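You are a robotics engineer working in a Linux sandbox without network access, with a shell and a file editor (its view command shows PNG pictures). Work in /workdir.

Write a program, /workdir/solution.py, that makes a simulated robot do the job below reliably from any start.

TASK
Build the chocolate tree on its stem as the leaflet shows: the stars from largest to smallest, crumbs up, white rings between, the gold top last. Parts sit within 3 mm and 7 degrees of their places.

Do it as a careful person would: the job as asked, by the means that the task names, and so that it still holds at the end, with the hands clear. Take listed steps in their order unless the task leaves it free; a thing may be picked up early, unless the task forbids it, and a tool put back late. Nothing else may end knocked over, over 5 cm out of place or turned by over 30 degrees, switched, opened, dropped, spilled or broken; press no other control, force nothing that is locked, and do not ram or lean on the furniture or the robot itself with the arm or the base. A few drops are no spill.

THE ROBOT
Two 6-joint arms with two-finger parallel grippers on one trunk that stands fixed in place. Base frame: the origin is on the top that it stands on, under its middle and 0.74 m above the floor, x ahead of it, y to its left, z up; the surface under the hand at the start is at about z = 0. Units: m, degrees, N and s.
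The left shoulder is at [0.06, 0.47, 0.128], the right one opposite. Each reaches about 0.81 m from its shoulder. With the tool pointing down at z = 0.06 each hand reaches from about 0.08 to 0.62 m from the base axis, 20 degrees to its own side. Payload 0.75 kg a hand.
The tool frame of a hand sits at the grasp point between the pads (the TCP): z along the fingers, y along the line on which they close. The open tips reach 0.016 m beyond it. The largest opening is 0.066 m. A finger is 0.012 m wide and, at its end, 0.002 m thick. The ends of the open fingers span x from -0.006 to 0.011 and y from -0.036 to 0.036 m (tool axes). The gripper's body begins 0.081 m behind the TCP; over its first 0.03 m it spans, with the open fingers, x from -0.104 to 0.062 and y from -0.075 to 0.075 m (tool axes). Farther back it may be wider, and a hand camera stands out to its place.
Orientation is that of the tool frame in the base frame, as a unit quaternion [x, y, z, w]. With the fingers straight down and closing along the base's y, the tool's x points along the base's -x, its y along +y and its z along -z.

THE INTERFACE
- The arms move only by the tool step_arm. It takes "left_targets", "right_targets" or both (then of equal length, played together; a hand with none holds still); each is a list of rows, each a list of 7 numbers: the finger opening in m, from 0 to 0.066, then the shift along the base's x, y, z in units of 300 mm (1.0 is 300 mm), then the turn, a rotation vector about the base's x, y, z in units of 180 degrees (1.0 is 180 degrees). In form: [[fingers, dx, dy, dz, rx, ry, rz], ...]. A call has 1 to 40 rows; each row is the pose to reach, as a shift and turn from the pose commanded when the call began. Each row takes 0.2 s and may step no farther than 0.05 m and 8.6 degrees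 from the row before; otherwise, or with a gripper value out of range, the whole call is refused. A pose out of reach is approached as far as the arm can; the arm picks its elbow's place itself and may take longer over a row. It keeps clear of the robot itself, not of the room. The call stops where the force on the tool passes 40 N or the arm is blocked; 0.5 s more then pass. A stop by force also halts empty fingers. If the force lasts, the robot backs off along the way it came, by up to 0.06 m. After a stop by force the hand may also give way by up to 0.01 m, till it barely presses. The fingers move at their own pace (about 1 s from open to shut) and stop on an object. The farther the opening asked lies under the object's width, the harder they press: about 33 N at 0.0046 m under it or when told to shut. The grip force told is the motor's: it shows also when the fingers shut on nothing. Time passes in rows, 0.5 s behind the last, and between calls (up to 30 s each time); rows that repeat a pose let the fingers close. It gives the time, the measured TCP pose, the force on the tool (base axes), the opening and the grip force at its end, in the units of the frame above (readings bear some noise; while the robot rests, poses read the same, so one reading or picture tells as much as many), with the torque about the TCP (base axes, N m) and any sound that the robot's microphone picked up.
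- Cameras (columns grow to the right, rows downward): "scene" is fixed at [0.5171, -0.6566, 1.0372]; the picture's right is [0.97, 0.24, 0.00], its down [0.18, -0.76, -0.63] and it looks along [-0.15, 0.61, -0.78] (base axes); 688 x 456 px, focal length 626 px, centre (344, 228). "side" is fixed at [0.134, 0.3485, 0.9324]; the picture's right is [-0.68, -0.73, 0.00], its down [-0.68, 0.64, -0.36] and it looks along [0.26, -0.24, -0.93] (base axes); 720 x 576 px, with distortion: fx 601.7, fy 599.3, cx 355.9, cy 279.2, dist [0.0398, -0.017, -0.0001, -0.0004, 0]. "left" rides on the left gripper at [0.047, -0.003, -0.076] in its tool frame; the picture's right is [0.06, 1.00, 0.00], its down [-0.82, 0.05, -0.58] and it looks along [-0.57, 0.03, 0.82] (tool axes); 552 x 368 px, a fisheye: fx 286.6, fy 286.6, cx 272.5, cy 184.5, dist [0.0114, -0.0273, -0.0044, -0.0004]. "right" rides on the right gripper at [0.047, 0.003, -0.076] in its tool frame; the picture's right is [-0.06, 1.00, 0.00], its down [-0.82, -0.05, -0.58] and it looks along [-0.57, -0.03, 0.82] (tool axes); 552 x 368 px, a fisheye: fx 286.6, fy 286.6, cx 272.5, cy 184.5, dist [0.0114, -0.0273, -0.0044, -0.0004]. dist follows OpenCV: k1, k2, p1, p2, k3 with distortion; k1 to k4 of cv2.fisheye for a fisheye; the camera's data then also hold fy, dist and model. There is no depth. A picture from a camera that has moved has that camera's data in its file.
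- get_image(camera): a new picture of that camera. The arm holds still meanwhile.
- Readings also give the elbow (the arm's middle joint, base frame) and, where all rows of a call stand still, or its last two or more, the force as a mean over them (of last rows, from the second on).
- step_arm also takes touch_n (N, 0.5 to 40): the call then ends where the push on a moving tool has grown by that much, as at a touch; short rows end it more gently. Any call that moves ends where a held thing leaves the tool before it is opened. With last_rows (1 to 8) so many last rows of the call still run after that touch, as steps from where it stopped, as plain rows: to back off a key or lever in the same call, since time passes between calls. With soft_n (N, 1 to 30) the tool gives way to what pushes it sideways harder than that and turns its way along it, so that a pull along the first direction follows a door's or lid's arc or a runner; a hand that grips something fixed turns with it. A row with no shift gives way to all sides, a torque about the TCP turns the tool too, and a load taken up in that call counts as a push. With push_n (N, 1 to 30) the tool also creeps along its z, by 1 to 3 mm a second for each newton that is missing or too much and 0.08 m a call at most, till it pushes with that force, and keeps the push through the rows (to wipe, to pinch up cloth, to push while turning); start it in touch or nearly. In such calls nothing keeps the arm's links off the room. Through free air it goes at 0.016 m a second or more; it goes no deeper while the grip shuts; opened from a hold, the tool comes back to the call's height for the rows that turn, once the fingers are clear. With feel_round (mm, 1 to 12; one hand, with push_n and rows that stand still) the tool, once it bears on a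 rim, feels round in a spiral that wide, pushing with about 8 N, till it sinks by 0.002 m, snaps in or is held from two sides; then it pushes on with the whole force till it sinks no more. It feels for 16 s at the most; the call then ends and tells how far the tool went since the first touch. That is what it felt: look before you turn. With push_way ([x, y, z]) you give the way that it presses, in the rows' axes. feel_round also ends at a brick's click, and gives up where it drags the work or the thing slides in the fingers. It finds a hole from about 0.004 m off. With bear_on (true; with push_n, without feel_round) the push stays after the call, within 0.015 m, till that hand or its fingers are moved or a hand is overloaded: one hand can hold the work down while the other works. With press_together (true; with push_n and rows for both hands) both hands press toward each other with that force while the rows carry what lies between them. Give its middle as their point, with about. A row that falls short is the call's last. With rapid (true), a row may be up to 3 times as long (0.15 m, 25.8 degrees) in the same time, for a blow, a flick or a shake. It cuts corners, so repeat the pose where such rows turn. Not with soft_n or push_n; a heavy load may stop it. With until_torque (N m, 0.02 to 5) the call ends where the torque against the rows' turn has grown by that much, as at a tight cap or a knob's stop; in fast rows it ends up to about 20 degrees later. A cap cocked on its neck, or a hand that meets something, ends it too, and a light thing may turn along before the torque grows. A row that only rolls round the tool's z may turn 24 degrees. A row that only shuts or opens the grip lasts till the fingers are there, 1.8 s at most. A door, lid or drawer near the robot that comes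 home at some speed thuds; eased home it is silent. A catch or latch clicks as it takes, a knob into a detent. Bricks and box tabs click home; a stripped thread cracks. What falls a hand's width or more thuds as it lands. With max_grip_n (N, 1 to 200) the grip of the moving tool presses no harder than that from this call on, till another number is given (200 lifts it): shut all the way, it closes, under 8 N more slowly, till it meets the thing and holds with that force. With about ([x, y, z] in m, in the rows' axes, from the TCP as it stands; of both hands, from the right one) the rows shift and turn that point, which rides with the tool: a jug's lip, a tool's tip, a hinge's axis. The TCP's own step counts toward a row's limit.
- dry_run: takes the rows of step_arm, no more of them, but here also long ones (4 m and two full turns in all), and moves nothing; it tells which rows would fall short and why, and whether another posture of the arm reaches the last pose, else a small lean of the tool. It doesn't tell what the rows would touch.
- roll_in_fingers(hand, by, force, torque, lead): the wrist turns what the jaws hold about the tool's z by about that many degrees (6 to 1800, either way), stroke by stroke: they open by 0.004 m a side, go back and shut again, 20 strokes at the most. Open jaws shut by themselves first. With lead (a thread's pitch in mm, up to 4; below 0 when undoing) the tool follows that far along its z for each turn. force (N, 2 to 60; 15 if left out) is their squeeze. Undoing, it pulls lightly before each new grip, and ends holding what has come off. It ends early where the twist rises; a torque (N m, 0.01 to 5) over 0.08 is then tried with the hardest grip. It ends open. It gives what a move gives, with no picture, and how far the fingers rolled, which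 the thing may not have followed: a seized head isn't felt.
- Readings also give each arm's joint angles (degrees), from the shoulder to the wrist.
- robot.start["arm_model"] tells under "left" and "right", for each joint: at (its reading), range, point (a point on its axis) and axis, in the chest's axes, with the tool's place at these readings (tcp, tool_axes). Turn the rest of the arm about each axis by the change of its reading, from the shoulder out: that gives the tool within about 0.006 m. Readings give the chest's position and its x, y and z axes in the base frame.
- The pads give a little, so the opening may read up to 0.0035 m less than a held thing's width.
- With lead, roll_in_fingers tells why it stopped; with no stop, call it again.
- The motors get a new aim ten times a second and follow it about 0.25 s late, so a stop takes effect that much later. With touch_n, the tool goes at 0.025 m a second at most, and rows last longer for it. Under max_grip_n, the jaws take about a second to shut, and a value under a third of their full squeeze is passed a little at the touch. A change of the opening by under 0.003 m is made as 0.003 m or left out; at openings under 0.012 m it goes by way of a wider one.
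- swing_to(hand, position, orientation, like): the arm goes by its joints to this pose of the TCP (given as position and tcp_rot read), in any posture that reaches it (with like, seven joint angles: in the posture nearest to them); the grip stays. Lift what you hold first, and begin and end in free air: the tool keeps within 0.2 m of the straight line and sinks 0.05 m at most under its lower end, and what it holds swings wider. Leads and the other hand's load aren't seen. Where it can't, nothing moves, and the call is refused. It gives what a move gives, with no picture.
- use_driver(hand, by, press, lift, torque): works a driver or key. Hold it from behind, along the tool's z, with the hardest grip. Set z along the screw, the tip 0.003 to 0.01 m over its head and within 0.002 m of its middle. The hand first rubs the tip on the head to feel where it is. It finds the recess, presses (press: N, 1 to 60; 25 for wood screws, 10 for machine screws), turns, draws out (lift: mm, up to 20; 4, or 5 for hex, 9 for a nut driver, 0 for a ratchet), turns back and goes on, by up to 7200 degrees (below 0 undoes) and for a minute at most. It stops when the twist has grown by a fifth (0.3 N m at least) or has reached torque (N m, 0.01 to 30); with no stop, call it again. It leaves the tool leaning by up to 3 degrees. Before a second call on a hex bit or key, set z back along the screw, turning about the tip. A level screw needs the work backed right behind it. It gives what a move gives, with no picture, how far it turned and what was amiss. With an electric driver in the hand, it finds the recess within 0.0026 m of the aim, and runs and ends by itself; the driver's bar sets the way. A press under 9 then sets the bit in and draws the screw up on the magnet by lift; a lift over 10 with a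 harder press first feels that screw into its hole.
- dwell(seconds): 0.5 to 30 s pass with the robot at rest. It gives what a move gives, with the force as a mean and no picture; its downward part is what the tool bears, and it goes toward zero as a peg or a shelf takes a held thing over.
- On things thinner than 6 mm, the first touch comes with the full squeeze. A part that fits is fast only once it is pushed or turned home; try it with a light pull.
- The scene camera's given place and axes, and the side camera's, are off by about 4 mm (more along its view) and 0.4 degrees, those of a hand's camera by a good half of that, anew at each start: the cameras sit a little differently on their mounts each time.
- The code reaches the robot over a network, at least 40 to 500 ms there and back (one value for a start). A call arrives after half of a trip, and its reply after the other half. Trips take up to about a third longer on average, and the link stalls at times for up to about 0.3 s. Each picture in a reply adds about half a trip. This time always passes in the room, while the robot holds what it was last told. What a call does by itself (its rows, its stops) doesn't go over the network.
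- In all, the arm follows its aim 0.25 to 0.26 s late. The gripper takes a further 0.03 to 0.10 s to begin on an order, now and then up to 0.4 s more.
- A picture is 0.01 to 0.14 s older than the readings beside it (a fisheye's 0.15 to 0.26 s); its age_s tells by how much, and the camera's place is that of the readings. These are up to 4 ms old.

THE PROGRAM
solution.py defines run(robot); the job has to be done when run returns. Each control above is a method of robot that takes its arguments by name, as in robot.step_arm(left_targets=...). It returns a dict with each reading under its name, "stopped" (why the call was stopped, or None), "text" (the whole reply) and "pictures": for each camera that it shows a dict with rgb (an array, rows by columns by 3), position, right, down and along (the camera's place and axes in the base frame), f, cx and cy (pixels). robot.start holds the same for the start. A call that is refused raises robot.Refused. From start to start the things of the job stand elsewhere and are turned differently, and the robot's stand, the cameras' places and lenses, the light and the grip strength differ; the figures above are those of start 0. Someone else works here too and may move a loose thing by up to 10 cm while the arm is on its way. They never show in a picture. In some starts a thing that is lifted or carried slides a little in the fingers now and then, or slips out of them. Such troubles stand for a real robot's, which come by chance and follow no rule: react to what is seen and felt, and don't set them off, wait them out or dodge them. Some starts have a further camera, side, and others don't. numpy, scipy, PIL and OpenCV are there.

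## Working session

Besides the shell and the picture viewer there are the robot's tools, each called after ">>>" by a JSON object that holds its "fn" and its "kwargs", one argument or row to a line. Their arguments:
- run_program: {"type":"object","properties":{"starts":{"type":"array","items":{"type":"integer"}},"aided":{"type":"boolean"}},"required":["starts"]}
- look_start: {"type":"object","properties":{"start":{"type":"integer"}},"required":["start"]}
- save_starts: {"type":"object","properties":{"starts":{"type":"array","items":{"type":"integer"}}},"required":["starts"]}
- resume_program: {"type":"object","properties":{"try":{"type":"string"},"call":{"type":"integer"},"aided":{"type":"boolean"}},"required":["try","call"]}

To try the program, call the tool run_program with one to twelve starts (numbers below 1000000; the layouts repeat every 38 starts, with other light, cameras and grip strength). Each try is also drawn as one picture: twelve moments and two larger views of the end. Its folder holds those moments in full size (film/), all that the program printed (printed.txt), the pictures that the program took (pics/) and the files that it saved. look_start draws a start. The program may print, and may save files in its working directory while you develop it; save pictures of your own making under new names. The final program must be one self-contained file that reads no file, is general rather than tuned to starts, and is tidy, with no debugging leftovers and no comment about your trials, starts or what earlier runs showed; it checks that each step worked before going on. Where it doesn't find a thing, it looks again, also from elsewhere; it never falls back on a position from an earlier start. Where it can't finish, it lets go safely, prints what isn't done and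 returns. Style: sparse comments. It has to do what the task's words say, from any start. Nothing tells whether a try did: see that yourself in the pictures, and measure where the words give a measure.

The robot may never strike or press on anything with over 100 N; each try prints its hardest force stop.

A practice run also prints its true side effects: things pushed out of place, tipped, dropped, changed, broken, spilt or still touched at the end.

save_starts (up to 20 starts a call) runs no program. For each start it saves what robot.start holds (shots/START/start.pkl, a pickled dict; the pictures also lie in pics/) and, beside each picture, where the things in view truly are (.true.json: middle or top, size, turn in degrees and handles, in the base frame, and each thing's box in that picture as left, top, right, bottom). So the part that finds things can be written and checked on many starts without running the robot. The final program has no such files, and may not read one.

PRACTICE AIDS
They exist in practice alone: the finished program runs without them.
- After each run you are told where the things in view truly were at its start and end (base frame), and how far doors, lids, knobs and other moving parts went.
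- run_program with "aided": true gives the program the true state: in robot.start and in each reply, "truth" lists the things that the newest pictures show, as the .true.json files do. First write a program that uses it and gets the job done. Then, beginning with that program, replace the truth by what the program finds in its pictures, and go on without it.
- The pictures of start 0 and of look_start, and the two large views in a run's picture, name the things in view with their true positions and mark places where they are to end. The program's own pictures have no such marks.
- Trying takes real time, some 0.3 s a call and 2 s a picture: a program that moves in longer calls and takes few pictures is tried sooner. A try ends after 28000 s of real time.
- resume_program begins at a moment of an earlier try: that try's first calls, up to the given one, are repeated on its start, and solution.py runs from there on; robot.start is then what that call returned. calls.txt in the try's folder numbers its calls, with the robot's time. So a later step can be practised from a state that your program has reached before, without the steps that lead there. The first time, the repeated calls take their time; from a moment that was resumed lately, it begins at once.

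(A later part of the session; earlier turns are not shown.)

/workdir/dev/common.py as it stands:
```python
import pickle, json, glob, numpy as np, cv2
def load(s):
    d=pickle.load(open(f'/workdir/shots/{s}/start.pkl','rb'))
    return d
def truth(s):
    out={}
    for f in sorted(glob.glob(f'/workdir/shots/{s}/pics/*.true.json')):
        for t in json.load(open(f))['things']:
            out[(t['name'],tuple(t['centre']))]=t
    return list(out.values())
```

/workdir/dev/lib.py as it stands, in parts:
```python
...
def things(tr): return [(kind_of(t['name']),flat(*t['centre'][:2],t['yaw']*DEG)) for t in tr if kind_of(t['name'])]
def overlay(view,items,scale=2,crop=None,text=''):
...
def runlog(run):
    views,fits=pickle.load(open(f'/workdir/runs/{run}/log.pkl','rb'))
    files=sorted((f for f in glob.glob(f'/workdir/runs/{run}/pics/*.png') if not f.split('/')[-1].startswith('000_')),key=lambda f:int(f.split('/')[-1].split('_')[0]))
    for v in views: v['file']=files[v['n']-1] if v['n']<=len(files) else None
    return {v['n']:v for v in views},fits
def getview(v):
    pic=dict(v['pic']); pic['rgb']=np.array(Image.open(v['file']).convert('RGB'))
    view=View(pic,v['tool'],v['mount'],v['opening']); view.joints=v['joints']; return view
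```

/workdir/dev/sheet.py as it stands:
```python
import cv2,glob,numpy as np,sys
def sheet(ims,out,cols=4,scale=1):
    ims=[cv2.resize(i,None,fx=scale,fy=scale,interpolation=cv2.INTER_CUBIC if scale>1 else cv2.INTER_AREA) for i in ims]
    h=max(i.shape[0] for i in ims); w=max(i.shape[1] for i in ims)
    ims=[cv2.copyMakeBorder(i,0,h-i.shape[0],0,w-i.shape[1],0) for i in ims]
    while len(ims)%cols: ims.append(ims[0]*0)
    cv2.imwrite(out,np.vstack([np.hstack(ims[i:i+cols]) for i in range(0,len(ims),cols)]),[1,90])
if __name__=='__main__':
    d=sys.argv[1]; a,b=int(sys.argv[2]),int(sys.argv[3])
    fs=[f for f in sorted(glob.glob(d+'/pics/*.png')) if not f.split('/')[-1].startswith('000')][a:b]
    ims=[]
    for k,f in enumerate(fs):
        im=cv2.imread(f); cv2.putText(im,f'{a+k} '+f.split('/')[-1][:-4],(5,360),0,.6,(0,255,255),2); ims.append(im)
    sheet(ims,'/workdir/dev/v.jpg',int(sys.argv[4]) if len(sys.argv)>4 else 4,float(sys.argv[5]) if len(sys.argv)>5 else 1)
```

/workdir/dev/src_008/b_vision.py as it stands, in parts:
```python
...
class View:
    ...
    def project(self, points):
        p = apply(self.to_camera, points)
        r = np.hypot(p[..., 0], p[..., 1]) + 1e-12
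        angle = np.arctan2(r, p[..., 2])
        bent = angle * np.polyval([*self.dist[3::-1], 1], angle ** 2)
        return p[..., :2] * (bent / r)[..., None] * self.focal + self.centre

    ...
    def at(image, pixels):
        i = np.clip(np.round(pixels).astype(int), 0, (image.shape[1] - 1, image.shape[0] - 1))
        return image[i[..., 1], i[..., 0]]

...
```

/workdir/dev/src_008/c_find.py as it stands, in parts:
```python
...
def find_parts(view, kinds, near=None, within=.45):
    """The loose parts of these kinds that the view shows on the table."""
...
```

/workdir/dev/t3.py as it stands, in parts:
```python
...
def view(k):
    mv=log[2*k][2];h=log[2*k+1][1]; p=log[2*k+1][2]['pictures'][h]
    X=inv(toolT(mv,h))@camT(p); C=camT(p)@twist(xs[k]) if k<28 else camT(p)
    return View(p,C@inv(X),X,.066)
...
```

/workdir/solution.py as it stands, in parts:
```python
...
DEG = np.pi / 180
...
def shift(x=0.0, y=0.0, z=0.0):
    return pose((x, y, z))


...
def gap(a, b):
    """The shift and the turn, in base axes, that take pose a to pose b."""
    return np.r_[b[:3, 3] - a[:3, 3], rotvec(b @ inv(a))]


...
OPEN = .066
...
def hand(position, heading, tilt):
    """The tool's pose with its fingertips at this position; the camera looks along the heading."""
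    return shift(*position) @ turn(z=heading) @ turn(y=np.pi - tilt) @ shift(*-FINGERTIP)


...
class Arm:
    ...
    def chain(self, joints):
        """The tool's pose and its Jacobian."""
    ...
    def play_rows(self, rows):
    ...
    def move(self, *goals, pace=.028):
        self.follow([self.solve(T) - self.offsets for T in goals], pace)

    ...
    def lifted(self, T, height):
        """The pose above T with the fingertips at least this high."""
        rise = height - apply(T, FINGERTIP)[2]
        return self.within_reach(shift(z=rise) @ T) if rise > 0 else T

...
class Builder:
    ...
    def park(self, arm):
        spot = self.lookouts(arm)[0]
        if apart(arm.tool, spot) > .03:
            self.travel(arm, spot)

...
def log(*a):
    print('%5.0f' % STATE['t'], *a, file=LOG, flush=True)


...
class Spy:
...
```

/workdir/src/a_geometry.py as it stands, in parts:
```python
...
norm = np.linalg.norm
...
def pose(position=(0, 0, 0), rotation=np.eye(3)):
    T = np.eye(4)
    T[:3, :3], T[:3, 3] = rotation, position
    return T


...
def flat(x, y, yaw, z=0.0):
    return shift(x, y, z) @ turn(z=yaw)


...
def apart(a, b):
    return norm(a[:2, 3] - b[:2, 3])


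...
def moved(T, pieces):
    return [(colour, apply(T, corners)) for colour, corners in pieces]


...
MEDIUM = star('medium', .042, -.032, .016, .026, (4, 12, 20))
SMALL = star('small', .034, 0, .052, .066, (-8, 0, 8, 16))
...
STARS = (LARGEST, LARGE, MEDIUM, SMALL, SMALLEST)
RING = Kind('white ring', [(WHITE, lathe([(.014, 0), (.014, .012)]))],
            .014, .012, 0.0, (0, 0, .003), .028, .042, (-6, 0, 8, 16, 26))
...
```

View /workdir/dev/v.jpg

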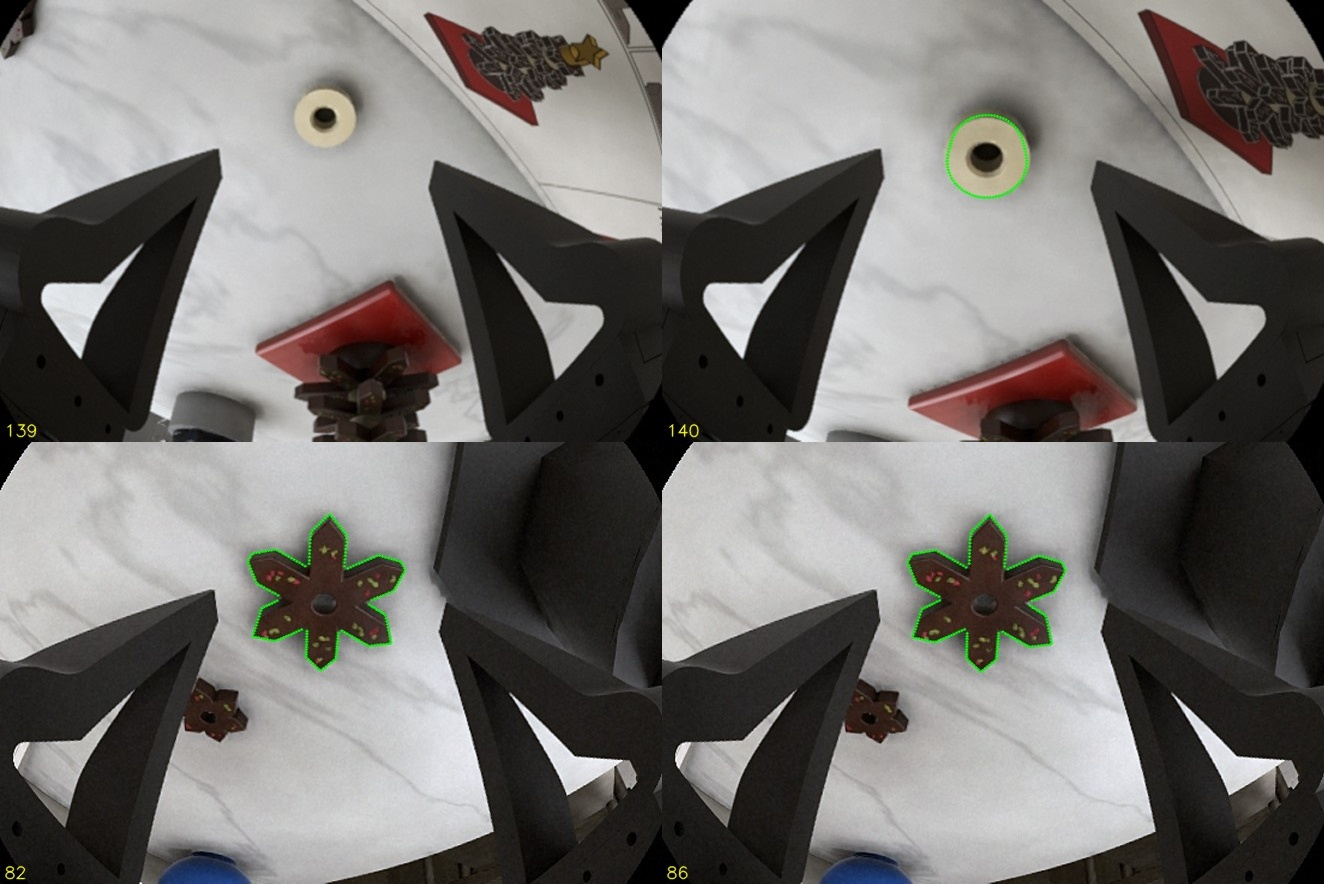

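```bash
cd /workdir/dev; cat > q4.py <<'E'
from lib import *
views,fits=runlog('009_start3'); ims=[]
v=views[139]; view=getview(v)
fr=flat(.3465,.1416,0)
f=find_parts(view,[RING],fr,.03); print([(t.pose[:3,3]*1e3,t.score) for t in f])
c=view.project(f[0].pose[:3,3]); ims.append(overlay(view,[(moved(f[0].pose,RING.pieces),[])],5,(c,55)))
v=views[140]; view=getview(v)
c=view.project(f[0].pose[:3,3]);
ims.append(overlay(view,[(p,o) for m,w,p,o,s in fits if m==140],5,(c,55)))
y=view.linear@np.array([1,.6,-1.6]); y=y/np.maximum(view.linear[...,0],.1)
view.rgb=np.dstack([y*1.5+.3]*3); ims.append(overlay(view,[],5,(c,55)))
sheet(ims,'v.jpg',3)
E
python3 q4.py
```

```text
[(array([343.08, 139.61,  -1.93]), 0.75)]
```

View /workdir/dev/v.jpg

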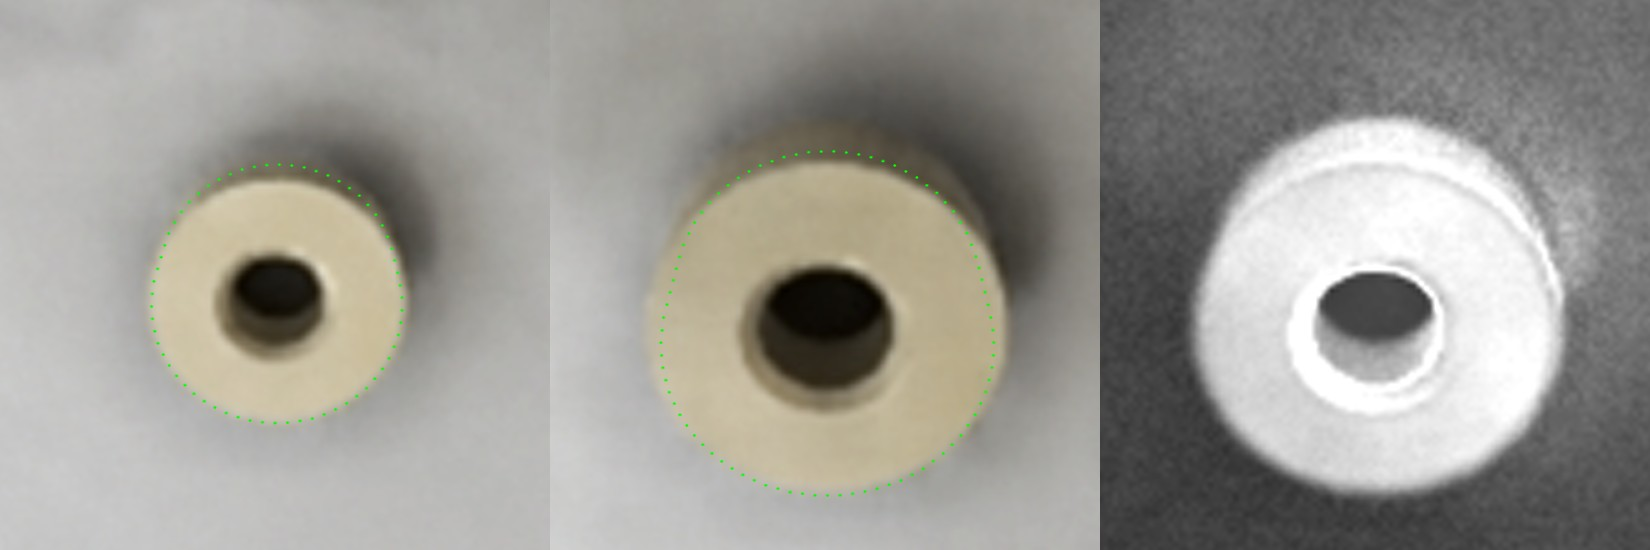

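```bash
cd /workdir/dev; cat > sc.py <<'E'
from lib import *
import sys,collections
st=collections.defaultdict(list)
for r in sys.argv[1:]:
    views,fits=runlog(r)
    for n,w,p,o,s in fits:
        c=p[0][0]; k=('%d'%round(1e3*norm(p[0][1][0]-p[0][1][3])/2)) if c==1 else ''
        if c==2: k='h '+str(views[n]['held'] and views[n]['held'][0][:8])
        st[(w,c,k)].append((s,r[-2:],n))
for k in sorted(st):
    v=sorted(st[k]); a=np.array([x[0] for x in v])
    print(k,len(a),np.percentile(a,(5,25,50)).round(2),[(round(s,2),r,n) for s,r,n in v[:3]])
E
python3 sc.py 009_start{2,3,4,5,6,7,8,9}; cat > q5.py <<'E'
from lib import *
for r,kind,rng in (('009_start4',SMALL,range(1,22)),('009_start7',SMALL,range(1,22)),('009_start5',MEDIUM,range(1,22))):
    views,fits=runlog(r); tr=[T for v in views.values() for k,T in things(v['truth']) if k is kind][0]
    print(r,tr[:2,3])
    for n in rng:
        v=views[n]; view=getview(v); px=view.project(tr[:3,3])
        f=[(t.kind.name,np.round(t.pose[:3,3]*1e3),round(t.score,2)) for t in find_parts(view,STARS,within=.36) if apart(t.pose,tr)<.04]
        if not view.at(view.blocked,px): print(n,v['arm'],px.round(),f)
E
python3 q5.py
```

```text
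('inspect', 1, '27') 4 [0.96 0.97 0.98] [(0.96, 't9', 173), (0.98, 't8', 173), (0.98, 't2', 154)]
('inspect', 1, '34') 12 [0.26 0.27 0.32] [(0.26, 't7', 172), (0.26, 't4', 167), (0.26, 't4', 185)]
('inspect', 1, '42') 7 [0.89 0.92 0.97] [(0.88, 't3', 87), (0.9, 't2', 94), (0.94, 't4', 96)]
('inspect', 1, '50') 8 [0.9  0.92 0.93] [(0.9, 't2', 67), (0.92, 't4', 66), (0.93, 't9', 73)]
('inspect', 1, '58') 8 [0.9  0.92 0.94] [(0.89, 't6', 34), (0.92, 't5', 36), (0.92, 't9', 37)]
('inspect', 2, 'h None') 70 [0.82 0.91 0.94] [(0.72, 't3', 103), (0.77, 't3', 74), (0.77, 't6', 80)]
('inspect', 3, '') 27 [0.92 0.97 0.97] [(0.91, 't4', 52), (0.92, 't8', 158), (0.94, 't2', 53)]
('inspect', 4, '') 4 [0.86 0.88 0.91] [(0.86, 't2', 169), (0.89, 't8', 187), (0.93, 't5', 243)]
('see_held', 1, '27') 38 [0.92 0.96 0.99] [(0.89, 't8', 163), (0.91, 't2', 145), (0.93, 't8', 169)]
('see_held', 1, '34') 41 [0.9  0.96 0.98] [(0.76, 't3', 137), (0.84, 't3', 136), (0.9, 't3', 135)]
('see_held', 1, '42') 67 [0.83 0.95 0.98] [(0.2, 't7', 84), (0.24, 't7', 84), (0.64, 't7', 84)]
('see_held', 1, '50') 75 [0.8  0.9  0.97] [(0.12, 't5', 87), (0.56, 't5', 87), (0.73, 't5', 87)]
('see_held', 1, '58') 112 [0.27 0.71 0.9 ] [(0.15, 't2', 28), (0.16, 't2', 29), (0.19, 't2', 27)]
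('see_held', 3, '') 297 [0.9  0.96 0.99] [(0.78, 't4', 45), (0.81, 't7', 43), (0.82, 't3', 70)]
('see_held', 4, '') 130 [0.29 0.67 0.73] [(0.26, 't9', 181), (0.26, 't5', 238), (0.26, 't9', 184)]
('see_part', 1, '27') 13 [0.79 0.82 0.84] [(0.79, 't2', 143), (0.8, 't2', 144), (0.8, 't8', 162)]
('see_part', 1, '34') 18 [0.65 0.78 0.81] [(0.0, 't3', 105), (0.76, 't9', 132), (0.77, 't2', 115)]
('see_part', 1, '42') 65 [0.81 0.94 0.98] [(0.75, 't5', 147), (0.77, 't5', 146), (0.79, 't8', 105)]
('see_part', 1, '50') 32 [0.68 0.78 0.86] [(0.48, 't8', 55), (0.64, 't8', 54), (0.72, 't9', 64)]
('see_part', 1, '58') 35 [0.84 0.86 0.91] [(0.79, 't9', 26), (0.83, 't7', 22), (0.84, 't8', 23)]
('see_part', 3, '') 100 [0.78 0.94 0.97] [(0.0, 't4', 98), (0.43, 't3', 149), (0.43, 't3', 158)]
('see_part', 4, '') 17 [0.69 0.76 0.77] [(0.67, 't5', 225), (0.69, 't5', 224), (0.72, 't5', 222)]
('see_tree', 2, 'h gold top') 33 [0.82 0.86 0.92] [(0.81, 't5', 240), (0.82, 't5', 242), (0.82, 't5', 235)]
('see_tree', 2, 'h large st') 60 [0.85 0.88 0.9 ] [(0.84, 't8', 83), (0.84, 't3', 57), (0.84, 't5', 85)]
('see_tree', 2, 'h largest ') 69 [0.82 0.92 0.97] [(0.74, 't2', 32), (0.8, 't2', 31), (0.82, 't2', 33)]
('see_tree', 2, 'h medium s') 53 [0.76 0.81 0.88] [(0.75, 't7', 85), (0.76, 't3', 83), (0.76, 't7', 84)]
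('see_tree', 2, 'h small st') 36 [0.58 0.72 0.85] [(0.54, 't3', 137), (0.55, 't3', 136), (0.58, 't3', 135)]
('see_tree', 2, 'h smallest') 34 [0.81 0.85 0.87] [(0.8, 't5', 218), (0.81, 't5', 215), (0.81, 't5', 216)]
('see_tree', 2, 'h white ri') 270 [0.68 0.76 0.81] [(0.62, 't3', 102), (0.62, 't3', 73), (0.64, 't3', 98)]
009_start4 [ 0.24 -0.37]
1 right [285.  73.] [('small star', array([ 236., -364.,   -3.]), 0.91)]
6 left [249. 348.] []
7 left [249. 322.] []
8 left [277. 326.] []
10 left [ 28. 133.] []
11 left [ 37. 100.] [('small star', array([ 234., -373.,    2.]), 1.0)]
13 left [261. 232.] []
14 right [ 55. 104.] [('small star', array([ 229., -373.,   -1.]), 0.95)]
19 right [ 33. 101.] [('small star', array([ 230., -372.,   -0.]), 1.0)]
20 right [240.  51.] []
21 right [282. 220.] []
009_start7 [ 0.17 -0.37]
1 right [335.  73.] [('small star', array([ 155., -351.,   -1.]), 0.97)]
6 left [223. 347.] []
7 left [223. 320.] []
8 left [225. 330.] []
13 left [199. 228.] []
14 right [55. 19.] []
20 right [266.  78.] []
21 right [276. 243.] []
009_start5 [0.17 0.35]
2 right [322. 350.] []
3 right [324. 324.] []
4 left [203. 138.] [('medium star', array([184., 347.,  -3.]), 0.99)]
5 left [205.  58.] [('medium star', array([177., 338.,  -4.]), 0.94)]
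15 right [488. 164.] []
16 right [339. 330.] []
17 right [366. 233.] []
```

```bash
cd /workdir/dev; cat > show2.py <<'E'
# show2.py RUN:n RUN:n ... ; env COLS, SC, RAW
from lib import *
import sys,os
ims=[]; cache={}
for a in sys.argv[1:]:
    r,n=a.split(':'); n=int(n); r=r.replace('_','_start')
    if r not in cache: cache[r]=runlog(r)
    views,fits=cache[r]; v=views[n]; view=getview(v); view.rgb=np.clip(view.rgb,0,9)**float(os.environ.get('G',1))
    best={}
    for m,w,p,o,s in fits:
        if m==n and s>best.get((w,p[0][0]),(-1,))[0]: best[(w,p[0][0])]=(s,p,o)
    ims.append(overlay(view,[] if os.environ.get('RAW') else [(p,o) for s,p,o in best.values()],float(os.environ.get('SC',1.3)),text=a+' '+' '.join('%.2f'%b[0] for b in best.values())))
sheet(ims,'v.jpg',int(os.environ.get('COLS',2)))
E
G=.7 python3 show2.py 009_3:136 009_2:28 009_9:181 009_8:55
```

```text
(no output)
```

View /workdir/dev/v.jpg

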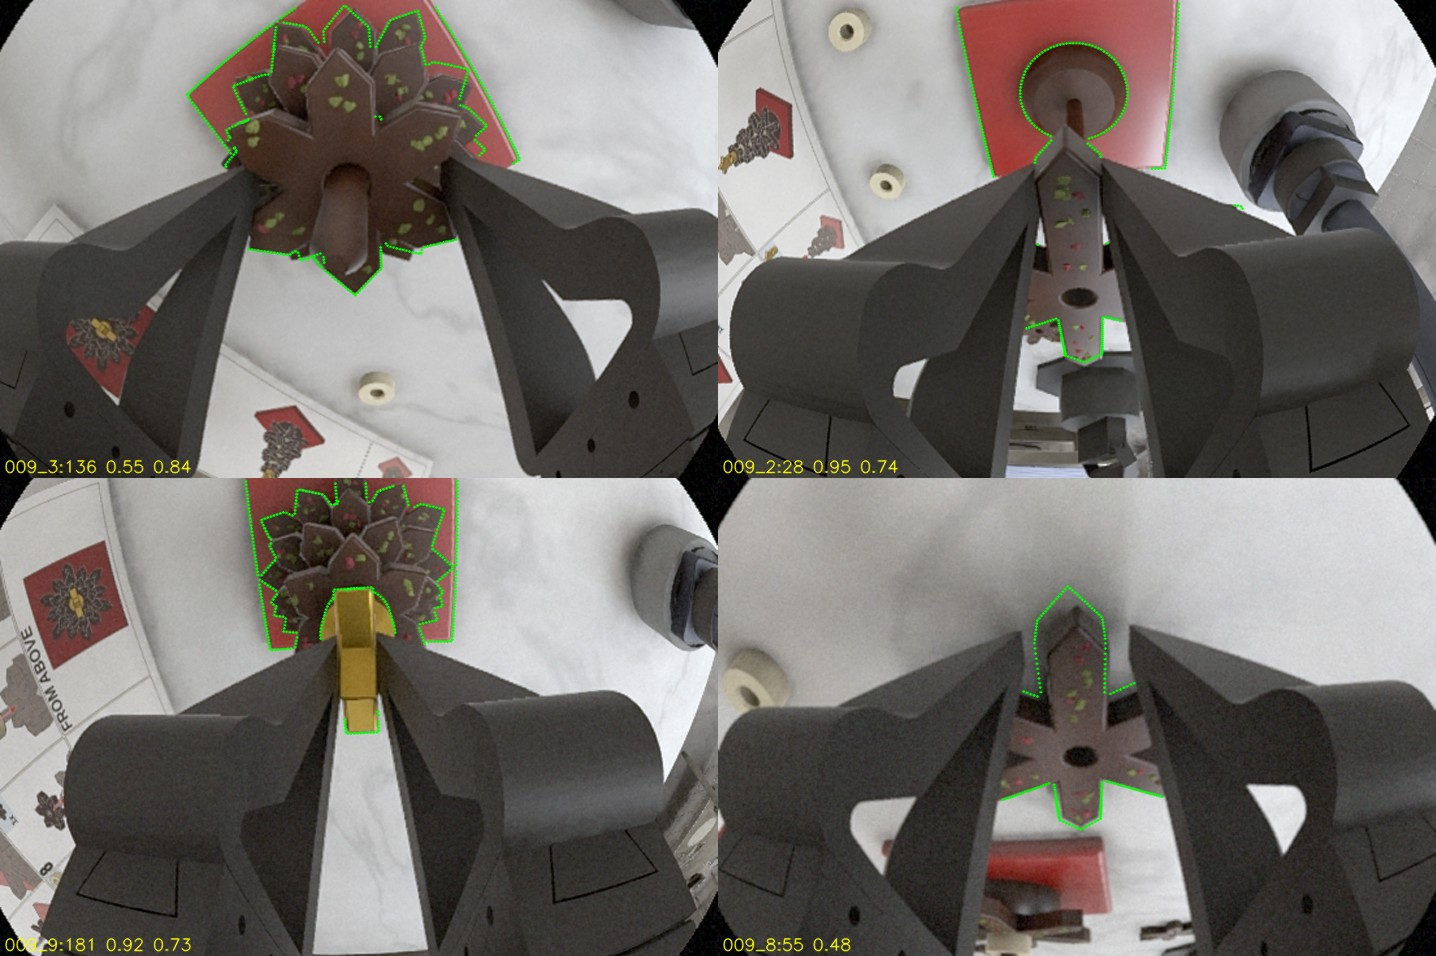

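```bash
cd /workdir/dev; grep -B9 'TROUBLE call 164' ../runs/009_start8/log.txt | cut -c1-120; cat > q6.py <<'E'
from lib import *
views,fits=runlog('009_start8'); ims=[]
for n in (53,54,55):
    v=views[n]; view=getview(v); view.rgb=view.rgb**.7
    ims.append(overlay(view,[(p,o) for m,w,p,o,s in fits if m==n],3.2,(np.array([272,150]),85)))
sheet(ims,'v.jpg',3)
E
python3 q6.py
```

```text
  338  INSPECT True 2 [ 0.1  0.1 40.7  0.   0.1 -0.6] tree [298.9  33.7  -1.8  -0.   -0.   89.6]
  338 PLAN call 149 large star right tilt 11 cost 0.1 [ 237.1 -108.8] False
  358    settle [ 0.4  0.6 -0.4 -0.1  0.2  0.1]
  358    #52 see_part c1 n291 s0.85 [-1.  -0.1  0.8  0.1 -0.1  0. ]
  361    settle [-0.1 -0.8  0.3  0.3 -0.3  0. ]
  361    #53 see_part c1 n289 s0.85 [ 0.2  0.1 -0.1  0.1 -0.1  0.1]
  363    grip 0.028 0.0281 0.0 [-1.2 -0.5 -2.1 -0.4  0.4 -0.1]
  365    #54 see_part c1 n162 s0.64 [ 0.5 -3.7  2.8 -0.3  0.2  1.4]
  367    #55 see_part c1 n166 s0.48 [-0.6 -4.2  2.8 -0.2 -0.1 -0.4]
  367 TROUBLE call 164 the large star is no longer in its place
```

View /workdir/dev/v.jpg

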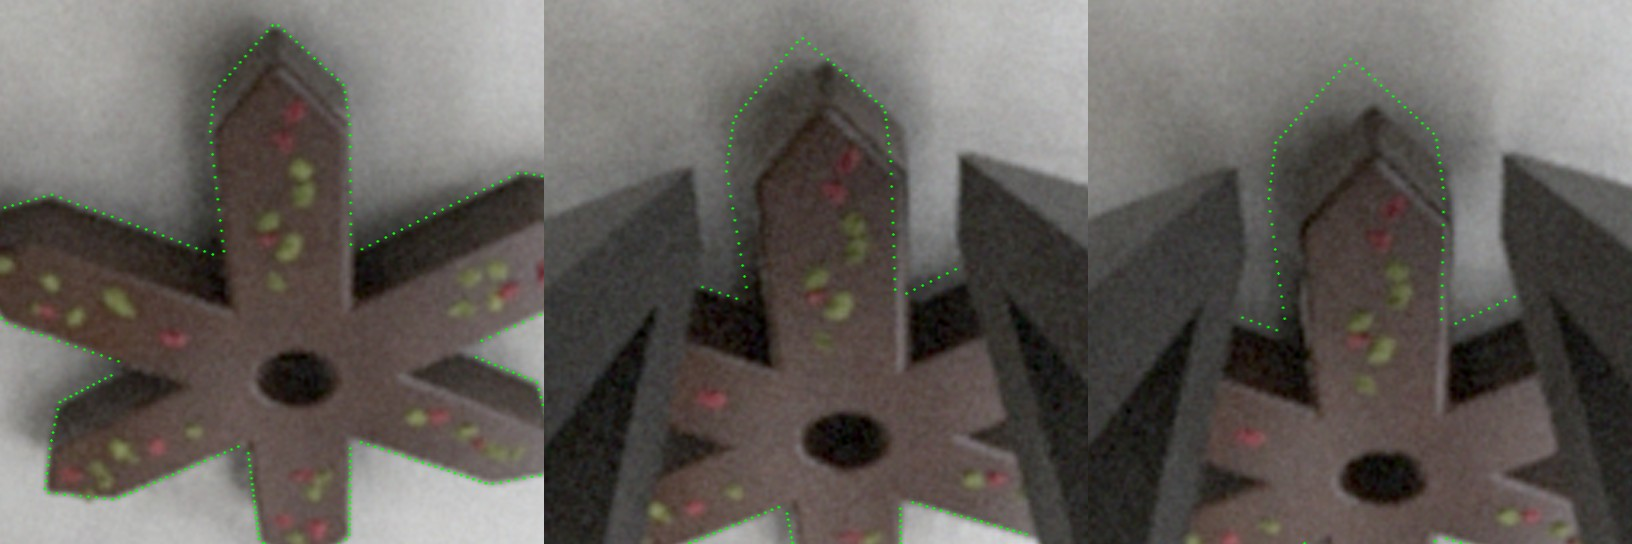

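```bash
cd /workdir; cat > dev/exp1.py <<'E'


def run(robot):
    spy = Spy(robot); b = Builder(spy); arm = b.arms[0]; out = {}
    b.park(b.arms[1])
    T = hand((.33, .06, .21), -55 * DEG, 8 * DEG)
    arm.move(arm.lifted(arm.tool, .24), shift(z=.03) @ T, T)
    log('joints', arm.joints / DEG)
    qc = arm.joints.copy(); rec = []
    def go(q, n=3):
        nonlocal qc
        A = arm.chain(qc)[0]
        arm.play_rows([[OPEN, *gap(A, arm.chain(qc + (q - qc) * min(1, (k + 1) / n))[0]) / np.repeat((.3, np.pi), 3)] for k in range(n)])
        qc = q.copy(); rec.append((STATE['t'], qc.copy(), arm.joints.copy()))
    q0 = qc.copy()
    for k in range(4): go(qc, 1)
    for group in ((0, 1, 4), (2, 3, 5)):
        e = np.zeros(6); e[list(group)] = 1
        for a in [*np.arange(0, -4.1, -.5), -4, -4, -4, *np.arange(-3.5, .1, .5), 0, 0, 0]:
            go(q0 + e * a * DEG, 2)
    for R in (2, 4):
        for rep in range(2):
            e = np.array([1, 1, 1, 1, -1, 1.])
            go(q0 - e * R * DEG, 4); go(q0, 4)
            for k in range(4): go(qc, 1)
    pickle.dump((q0, rec), open('exp.pkl', 'wb'))
    G = hand((.195, .378, .002), 43 * DEG, 4 * DEG)
    rows = [[OPEN, *gap(arm.reading, X) / np.repeat((.3, np.pi), 3)] for X in (shift(z=.2) @ G, shift(z=.1) @ G, shift(z=.05) @ G, G)]
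    r = robot.dry_run(left_targets=np.array(rows).tolist()); log({k: v for k, v in r.items() if k != 'pictures'})
    r = robot.dry_run(left_targets=np.array(rows[:2]).tolist()); log({k: v for k, v in r.items() if k != 'pictures'})
E
cat src/[a-z]_*.py dev/exp1.py > solution.py; sed -i 's/    b.park(b.arms\[1\])/    b.arms[1].move(b.arms[1].lifted(b.arms[1].tool, .26), b.lookouts(b.arms[1])[0])/' solution.py; python3 -m py_compile solution.py
```

```text
(no output)
```

>>> {"fn": "run_program", "kwargs": {
  "starts": [5,8,2],
  "aided": true
}}

```text
start 5: the program ran to its end; ended at 89 s after 78 calls; force stops 0; side effects: none; picture: runs/010_start5/film.png
truly, at the start (base frame, m): chocolate tree stem middle [0.34, 0.046, 0.073], turned -89.0 degrees; largest chocolate star middle [0.25, 0.2, 0.006], turned -87.0 degrees; white chocolate ring middle [0.494, 0.045, 0.006], turned -100.0 degrees; large chocolate star middle [0.184, -0.073, 0.006], turned -84.0 degrees; white chocolate ring middle [0.334, -0.102, 0.006], turned -120.0 degrees; medium chocolate star middle [0.167, 0.354, 0.006], turned -34.0 degrees; white chocolate ring middle [0.357, 0.208, 0.006], turned 144.0 degrees; small chocolate star middle [0.281, -0.227, 0.006], turned -49.0 degrees; white chocolate ring middle [0.469, -0.056, 0.006], turned -63.0 degrees; smallest chocolate star middle [0.452, 0.379, 0.006], turned 23.0 degrees; gold tree top middle [0.443, -0.151, 0.026], turned -178.0 degrees; tree leaflet middle [0.631, -0.045, 0.133], turned -89.0 degrees
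truly, at the end (base frame, m): chocolate tree stem middle [0.34, 0.046, 0.073], turned -89.0 degrees; largest chocolate star middle [0.25, 0.2, 0.006], turned -87.0 degrees; white chocolate ring middle [0.494, 0.045, 0.006], turned -100.0 degrees; large chocolate star middle [0.184, -0.073, 0.006], turned -84.0 degrees; white chocolate ring middle [0.334, -0.102, 0.006], turned -120.0 degrees; medium chocolate star middle [0.167, 0.354, 0.006], turned -34.0 degrees; white chocolate ring middle [0.357, 0.208, 0.006], turned 144.0 degrees; small chocolate star middle [0.281, -0.227, 0.006], turned -49.0 degrees; white chocolate ring middle [0.469, -0.056, 0.006], turned -63.0 degrees; smallest chocolate star middle [0.452, 0.379, 0.006], turned 23.0 degrees; gold tree top middle [0.443, -0.151, 0.026], turned -178.0 degrees; tree leaflet middle [0.631, -0.045, 0.133], turned -89.0 degrees

start 8: the program ran to its end; ended at 98 s after 78 calls; force stops 0; side effects: none; picture: runs/010_start8/film.png
truly, at the start (base frame, m): chocolate tree stem middle [0.3, 0.039, 0.073], turned -90.0 degrees; largest chocolate star middle [0.152, 0.081, 0.006], turned -89.0 degrees; white chocolate ring middle [0.294, 0.167, 0.006], turned -64.0 degrees; large chocolate star middle [0.241, -0.107, 0.006], turned -36.0 degrees; white chocolate ring middle [0.388, -0.076, 0.006], turned -114.0 degrees; medium chocolate star middle [0.174, 0.24, 0.006], turned 90.0 degrees; white chocolate ring middle [0.372, 0.27, 0.006], turned -101.0 degrees; small chocolate star middle [0.258, -0.297, 0.006], turned -67.0 degrees; white chocolate ring middle [0.356, -0.153, 0.006], turned -100.0 degrees; smallest chocolate star middle [0.42, 0.347, 0.006], turned -10.0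 degrees; gold tree top middle [0.441, -0.167, 0.026], turned 16.0 degrees; tree leaflet middle [0.553, 0.085, 0.133], turned -87.0 degrees
truly, at the end (base frame, m): chocolate tree stem middle [0.3, 0.039, 0.073], turned -90.0 degrees; largest chocolate star middle [0.152, 0.081, 0.006], turned -89.0 degrees; white chocolate ring middle [0.294, 0.167, 0.006], turned -64.0 degrees; large chocolate star middle [0.241, -0.107, 0.006], turned -36.0 degrees; white chocolate ring middle [0.388, -0.076, 0.006], turned -114.0 degrees; medium chocolate star middle [0.174, 0.24, 0.006], turned 90.0 degrees; white chocolate ring middle [0.372, 0.27, 0.006], turned -101.0 degrees; small chocolate star middle [0.258, -0.297, 0.006], turned -67.0 degrees; white chocolate ring middle [0.356, -0.153, 0.006], turned -100.0 degrees; smallest chocolate star middle [0.42, 0.347, 0.006], turned -10.0 degrees; gold tree top middle [0.441, -0.167, 0.026], turned 16.0 degrees; tree leaflet middle [0.553, 0.085, 0.133], turned -87.0 degrees

start 2: the program ran to its end; ended at 88 s after 78 calls; force stops 0; side effects: none; picture: runs/010_start2/film.png
truly, at the start (base frame, m): chocolate tree stem middle [0.16, -0.004, 0.073], turned -79.0 degrees; largest chocolate star middle [0.131, 0.156, 0.006], turned -85.0 degrees; white chocolate ring middle [0.244, 0.151, 0.006], turned -95.0 degrees; large chocolate star middle [0.184, -0.165, 0.006], turned -70.0 degrees; white chocolate ring middle [0.311, -0.047, 0.006], turned -109.0 degrees; medium chocolate star middle [0.165, 0.301, 0.006], turned -43.0 degrees; white chocolate ring middle [0.302, 0.084, 0.006], turned 11.0 degrees; small chocolate star middle [0.191, -0.288, 0.006], turned -62.0 degrees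; white chocolate ring middle [0.278, -0.243, 0.006], turned -67.0 degrees; smallest chocolate star middle [0.306, 0.275, 0.006], turned -79.0 degrees; gold tree top middle [0.301, -0.305, 0.026], turned -63.0 degrees; tree leaflet middle [0.463, -0.024, 0.133], turned -85.0 degrees
truly, at the end (base frame, m): chocolate tree stem middle [0.16, -0.004, 0.073], turned -79.0 degrees; largest chocolate star middle [0.131, 0.156, 0.006], turned -85.0 degrees; white chocolate ring middle [0.244, 0.151, 0.006], turned -95.0 degrees; large chocolate star middle [0.184, -0.165, 0.006], turned -70.0 degrees; white chocolate ring middle [0.311, -0.047, 0.006], turned -109.0 degrees; medium chocolate star middle [0.165, 0.301, 0.006], turned -43.0 degrees; white chocolate ring middle [0.302, 0.084, 0.006], turned 11.0 degrees; small chocolate star middle [0.191, -0.288, 0.006], turned -62.0 degrees; white chocolate ring middle [0.278, -0.243, 0.006], turned -67.0 degrees; smallest chocolate star middle [0.306, 0.275, 0.006], turned -79.0 degrees; gold tree top middle [0.301, -0.305, 0.026], turned -63.0 degrees; tree leaflet middle [0.463, -0.024, 0.133], turned -85.0 degrees; pie dish middle [0.51, -0.53, 0.023], turned -90.0 degrees
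```

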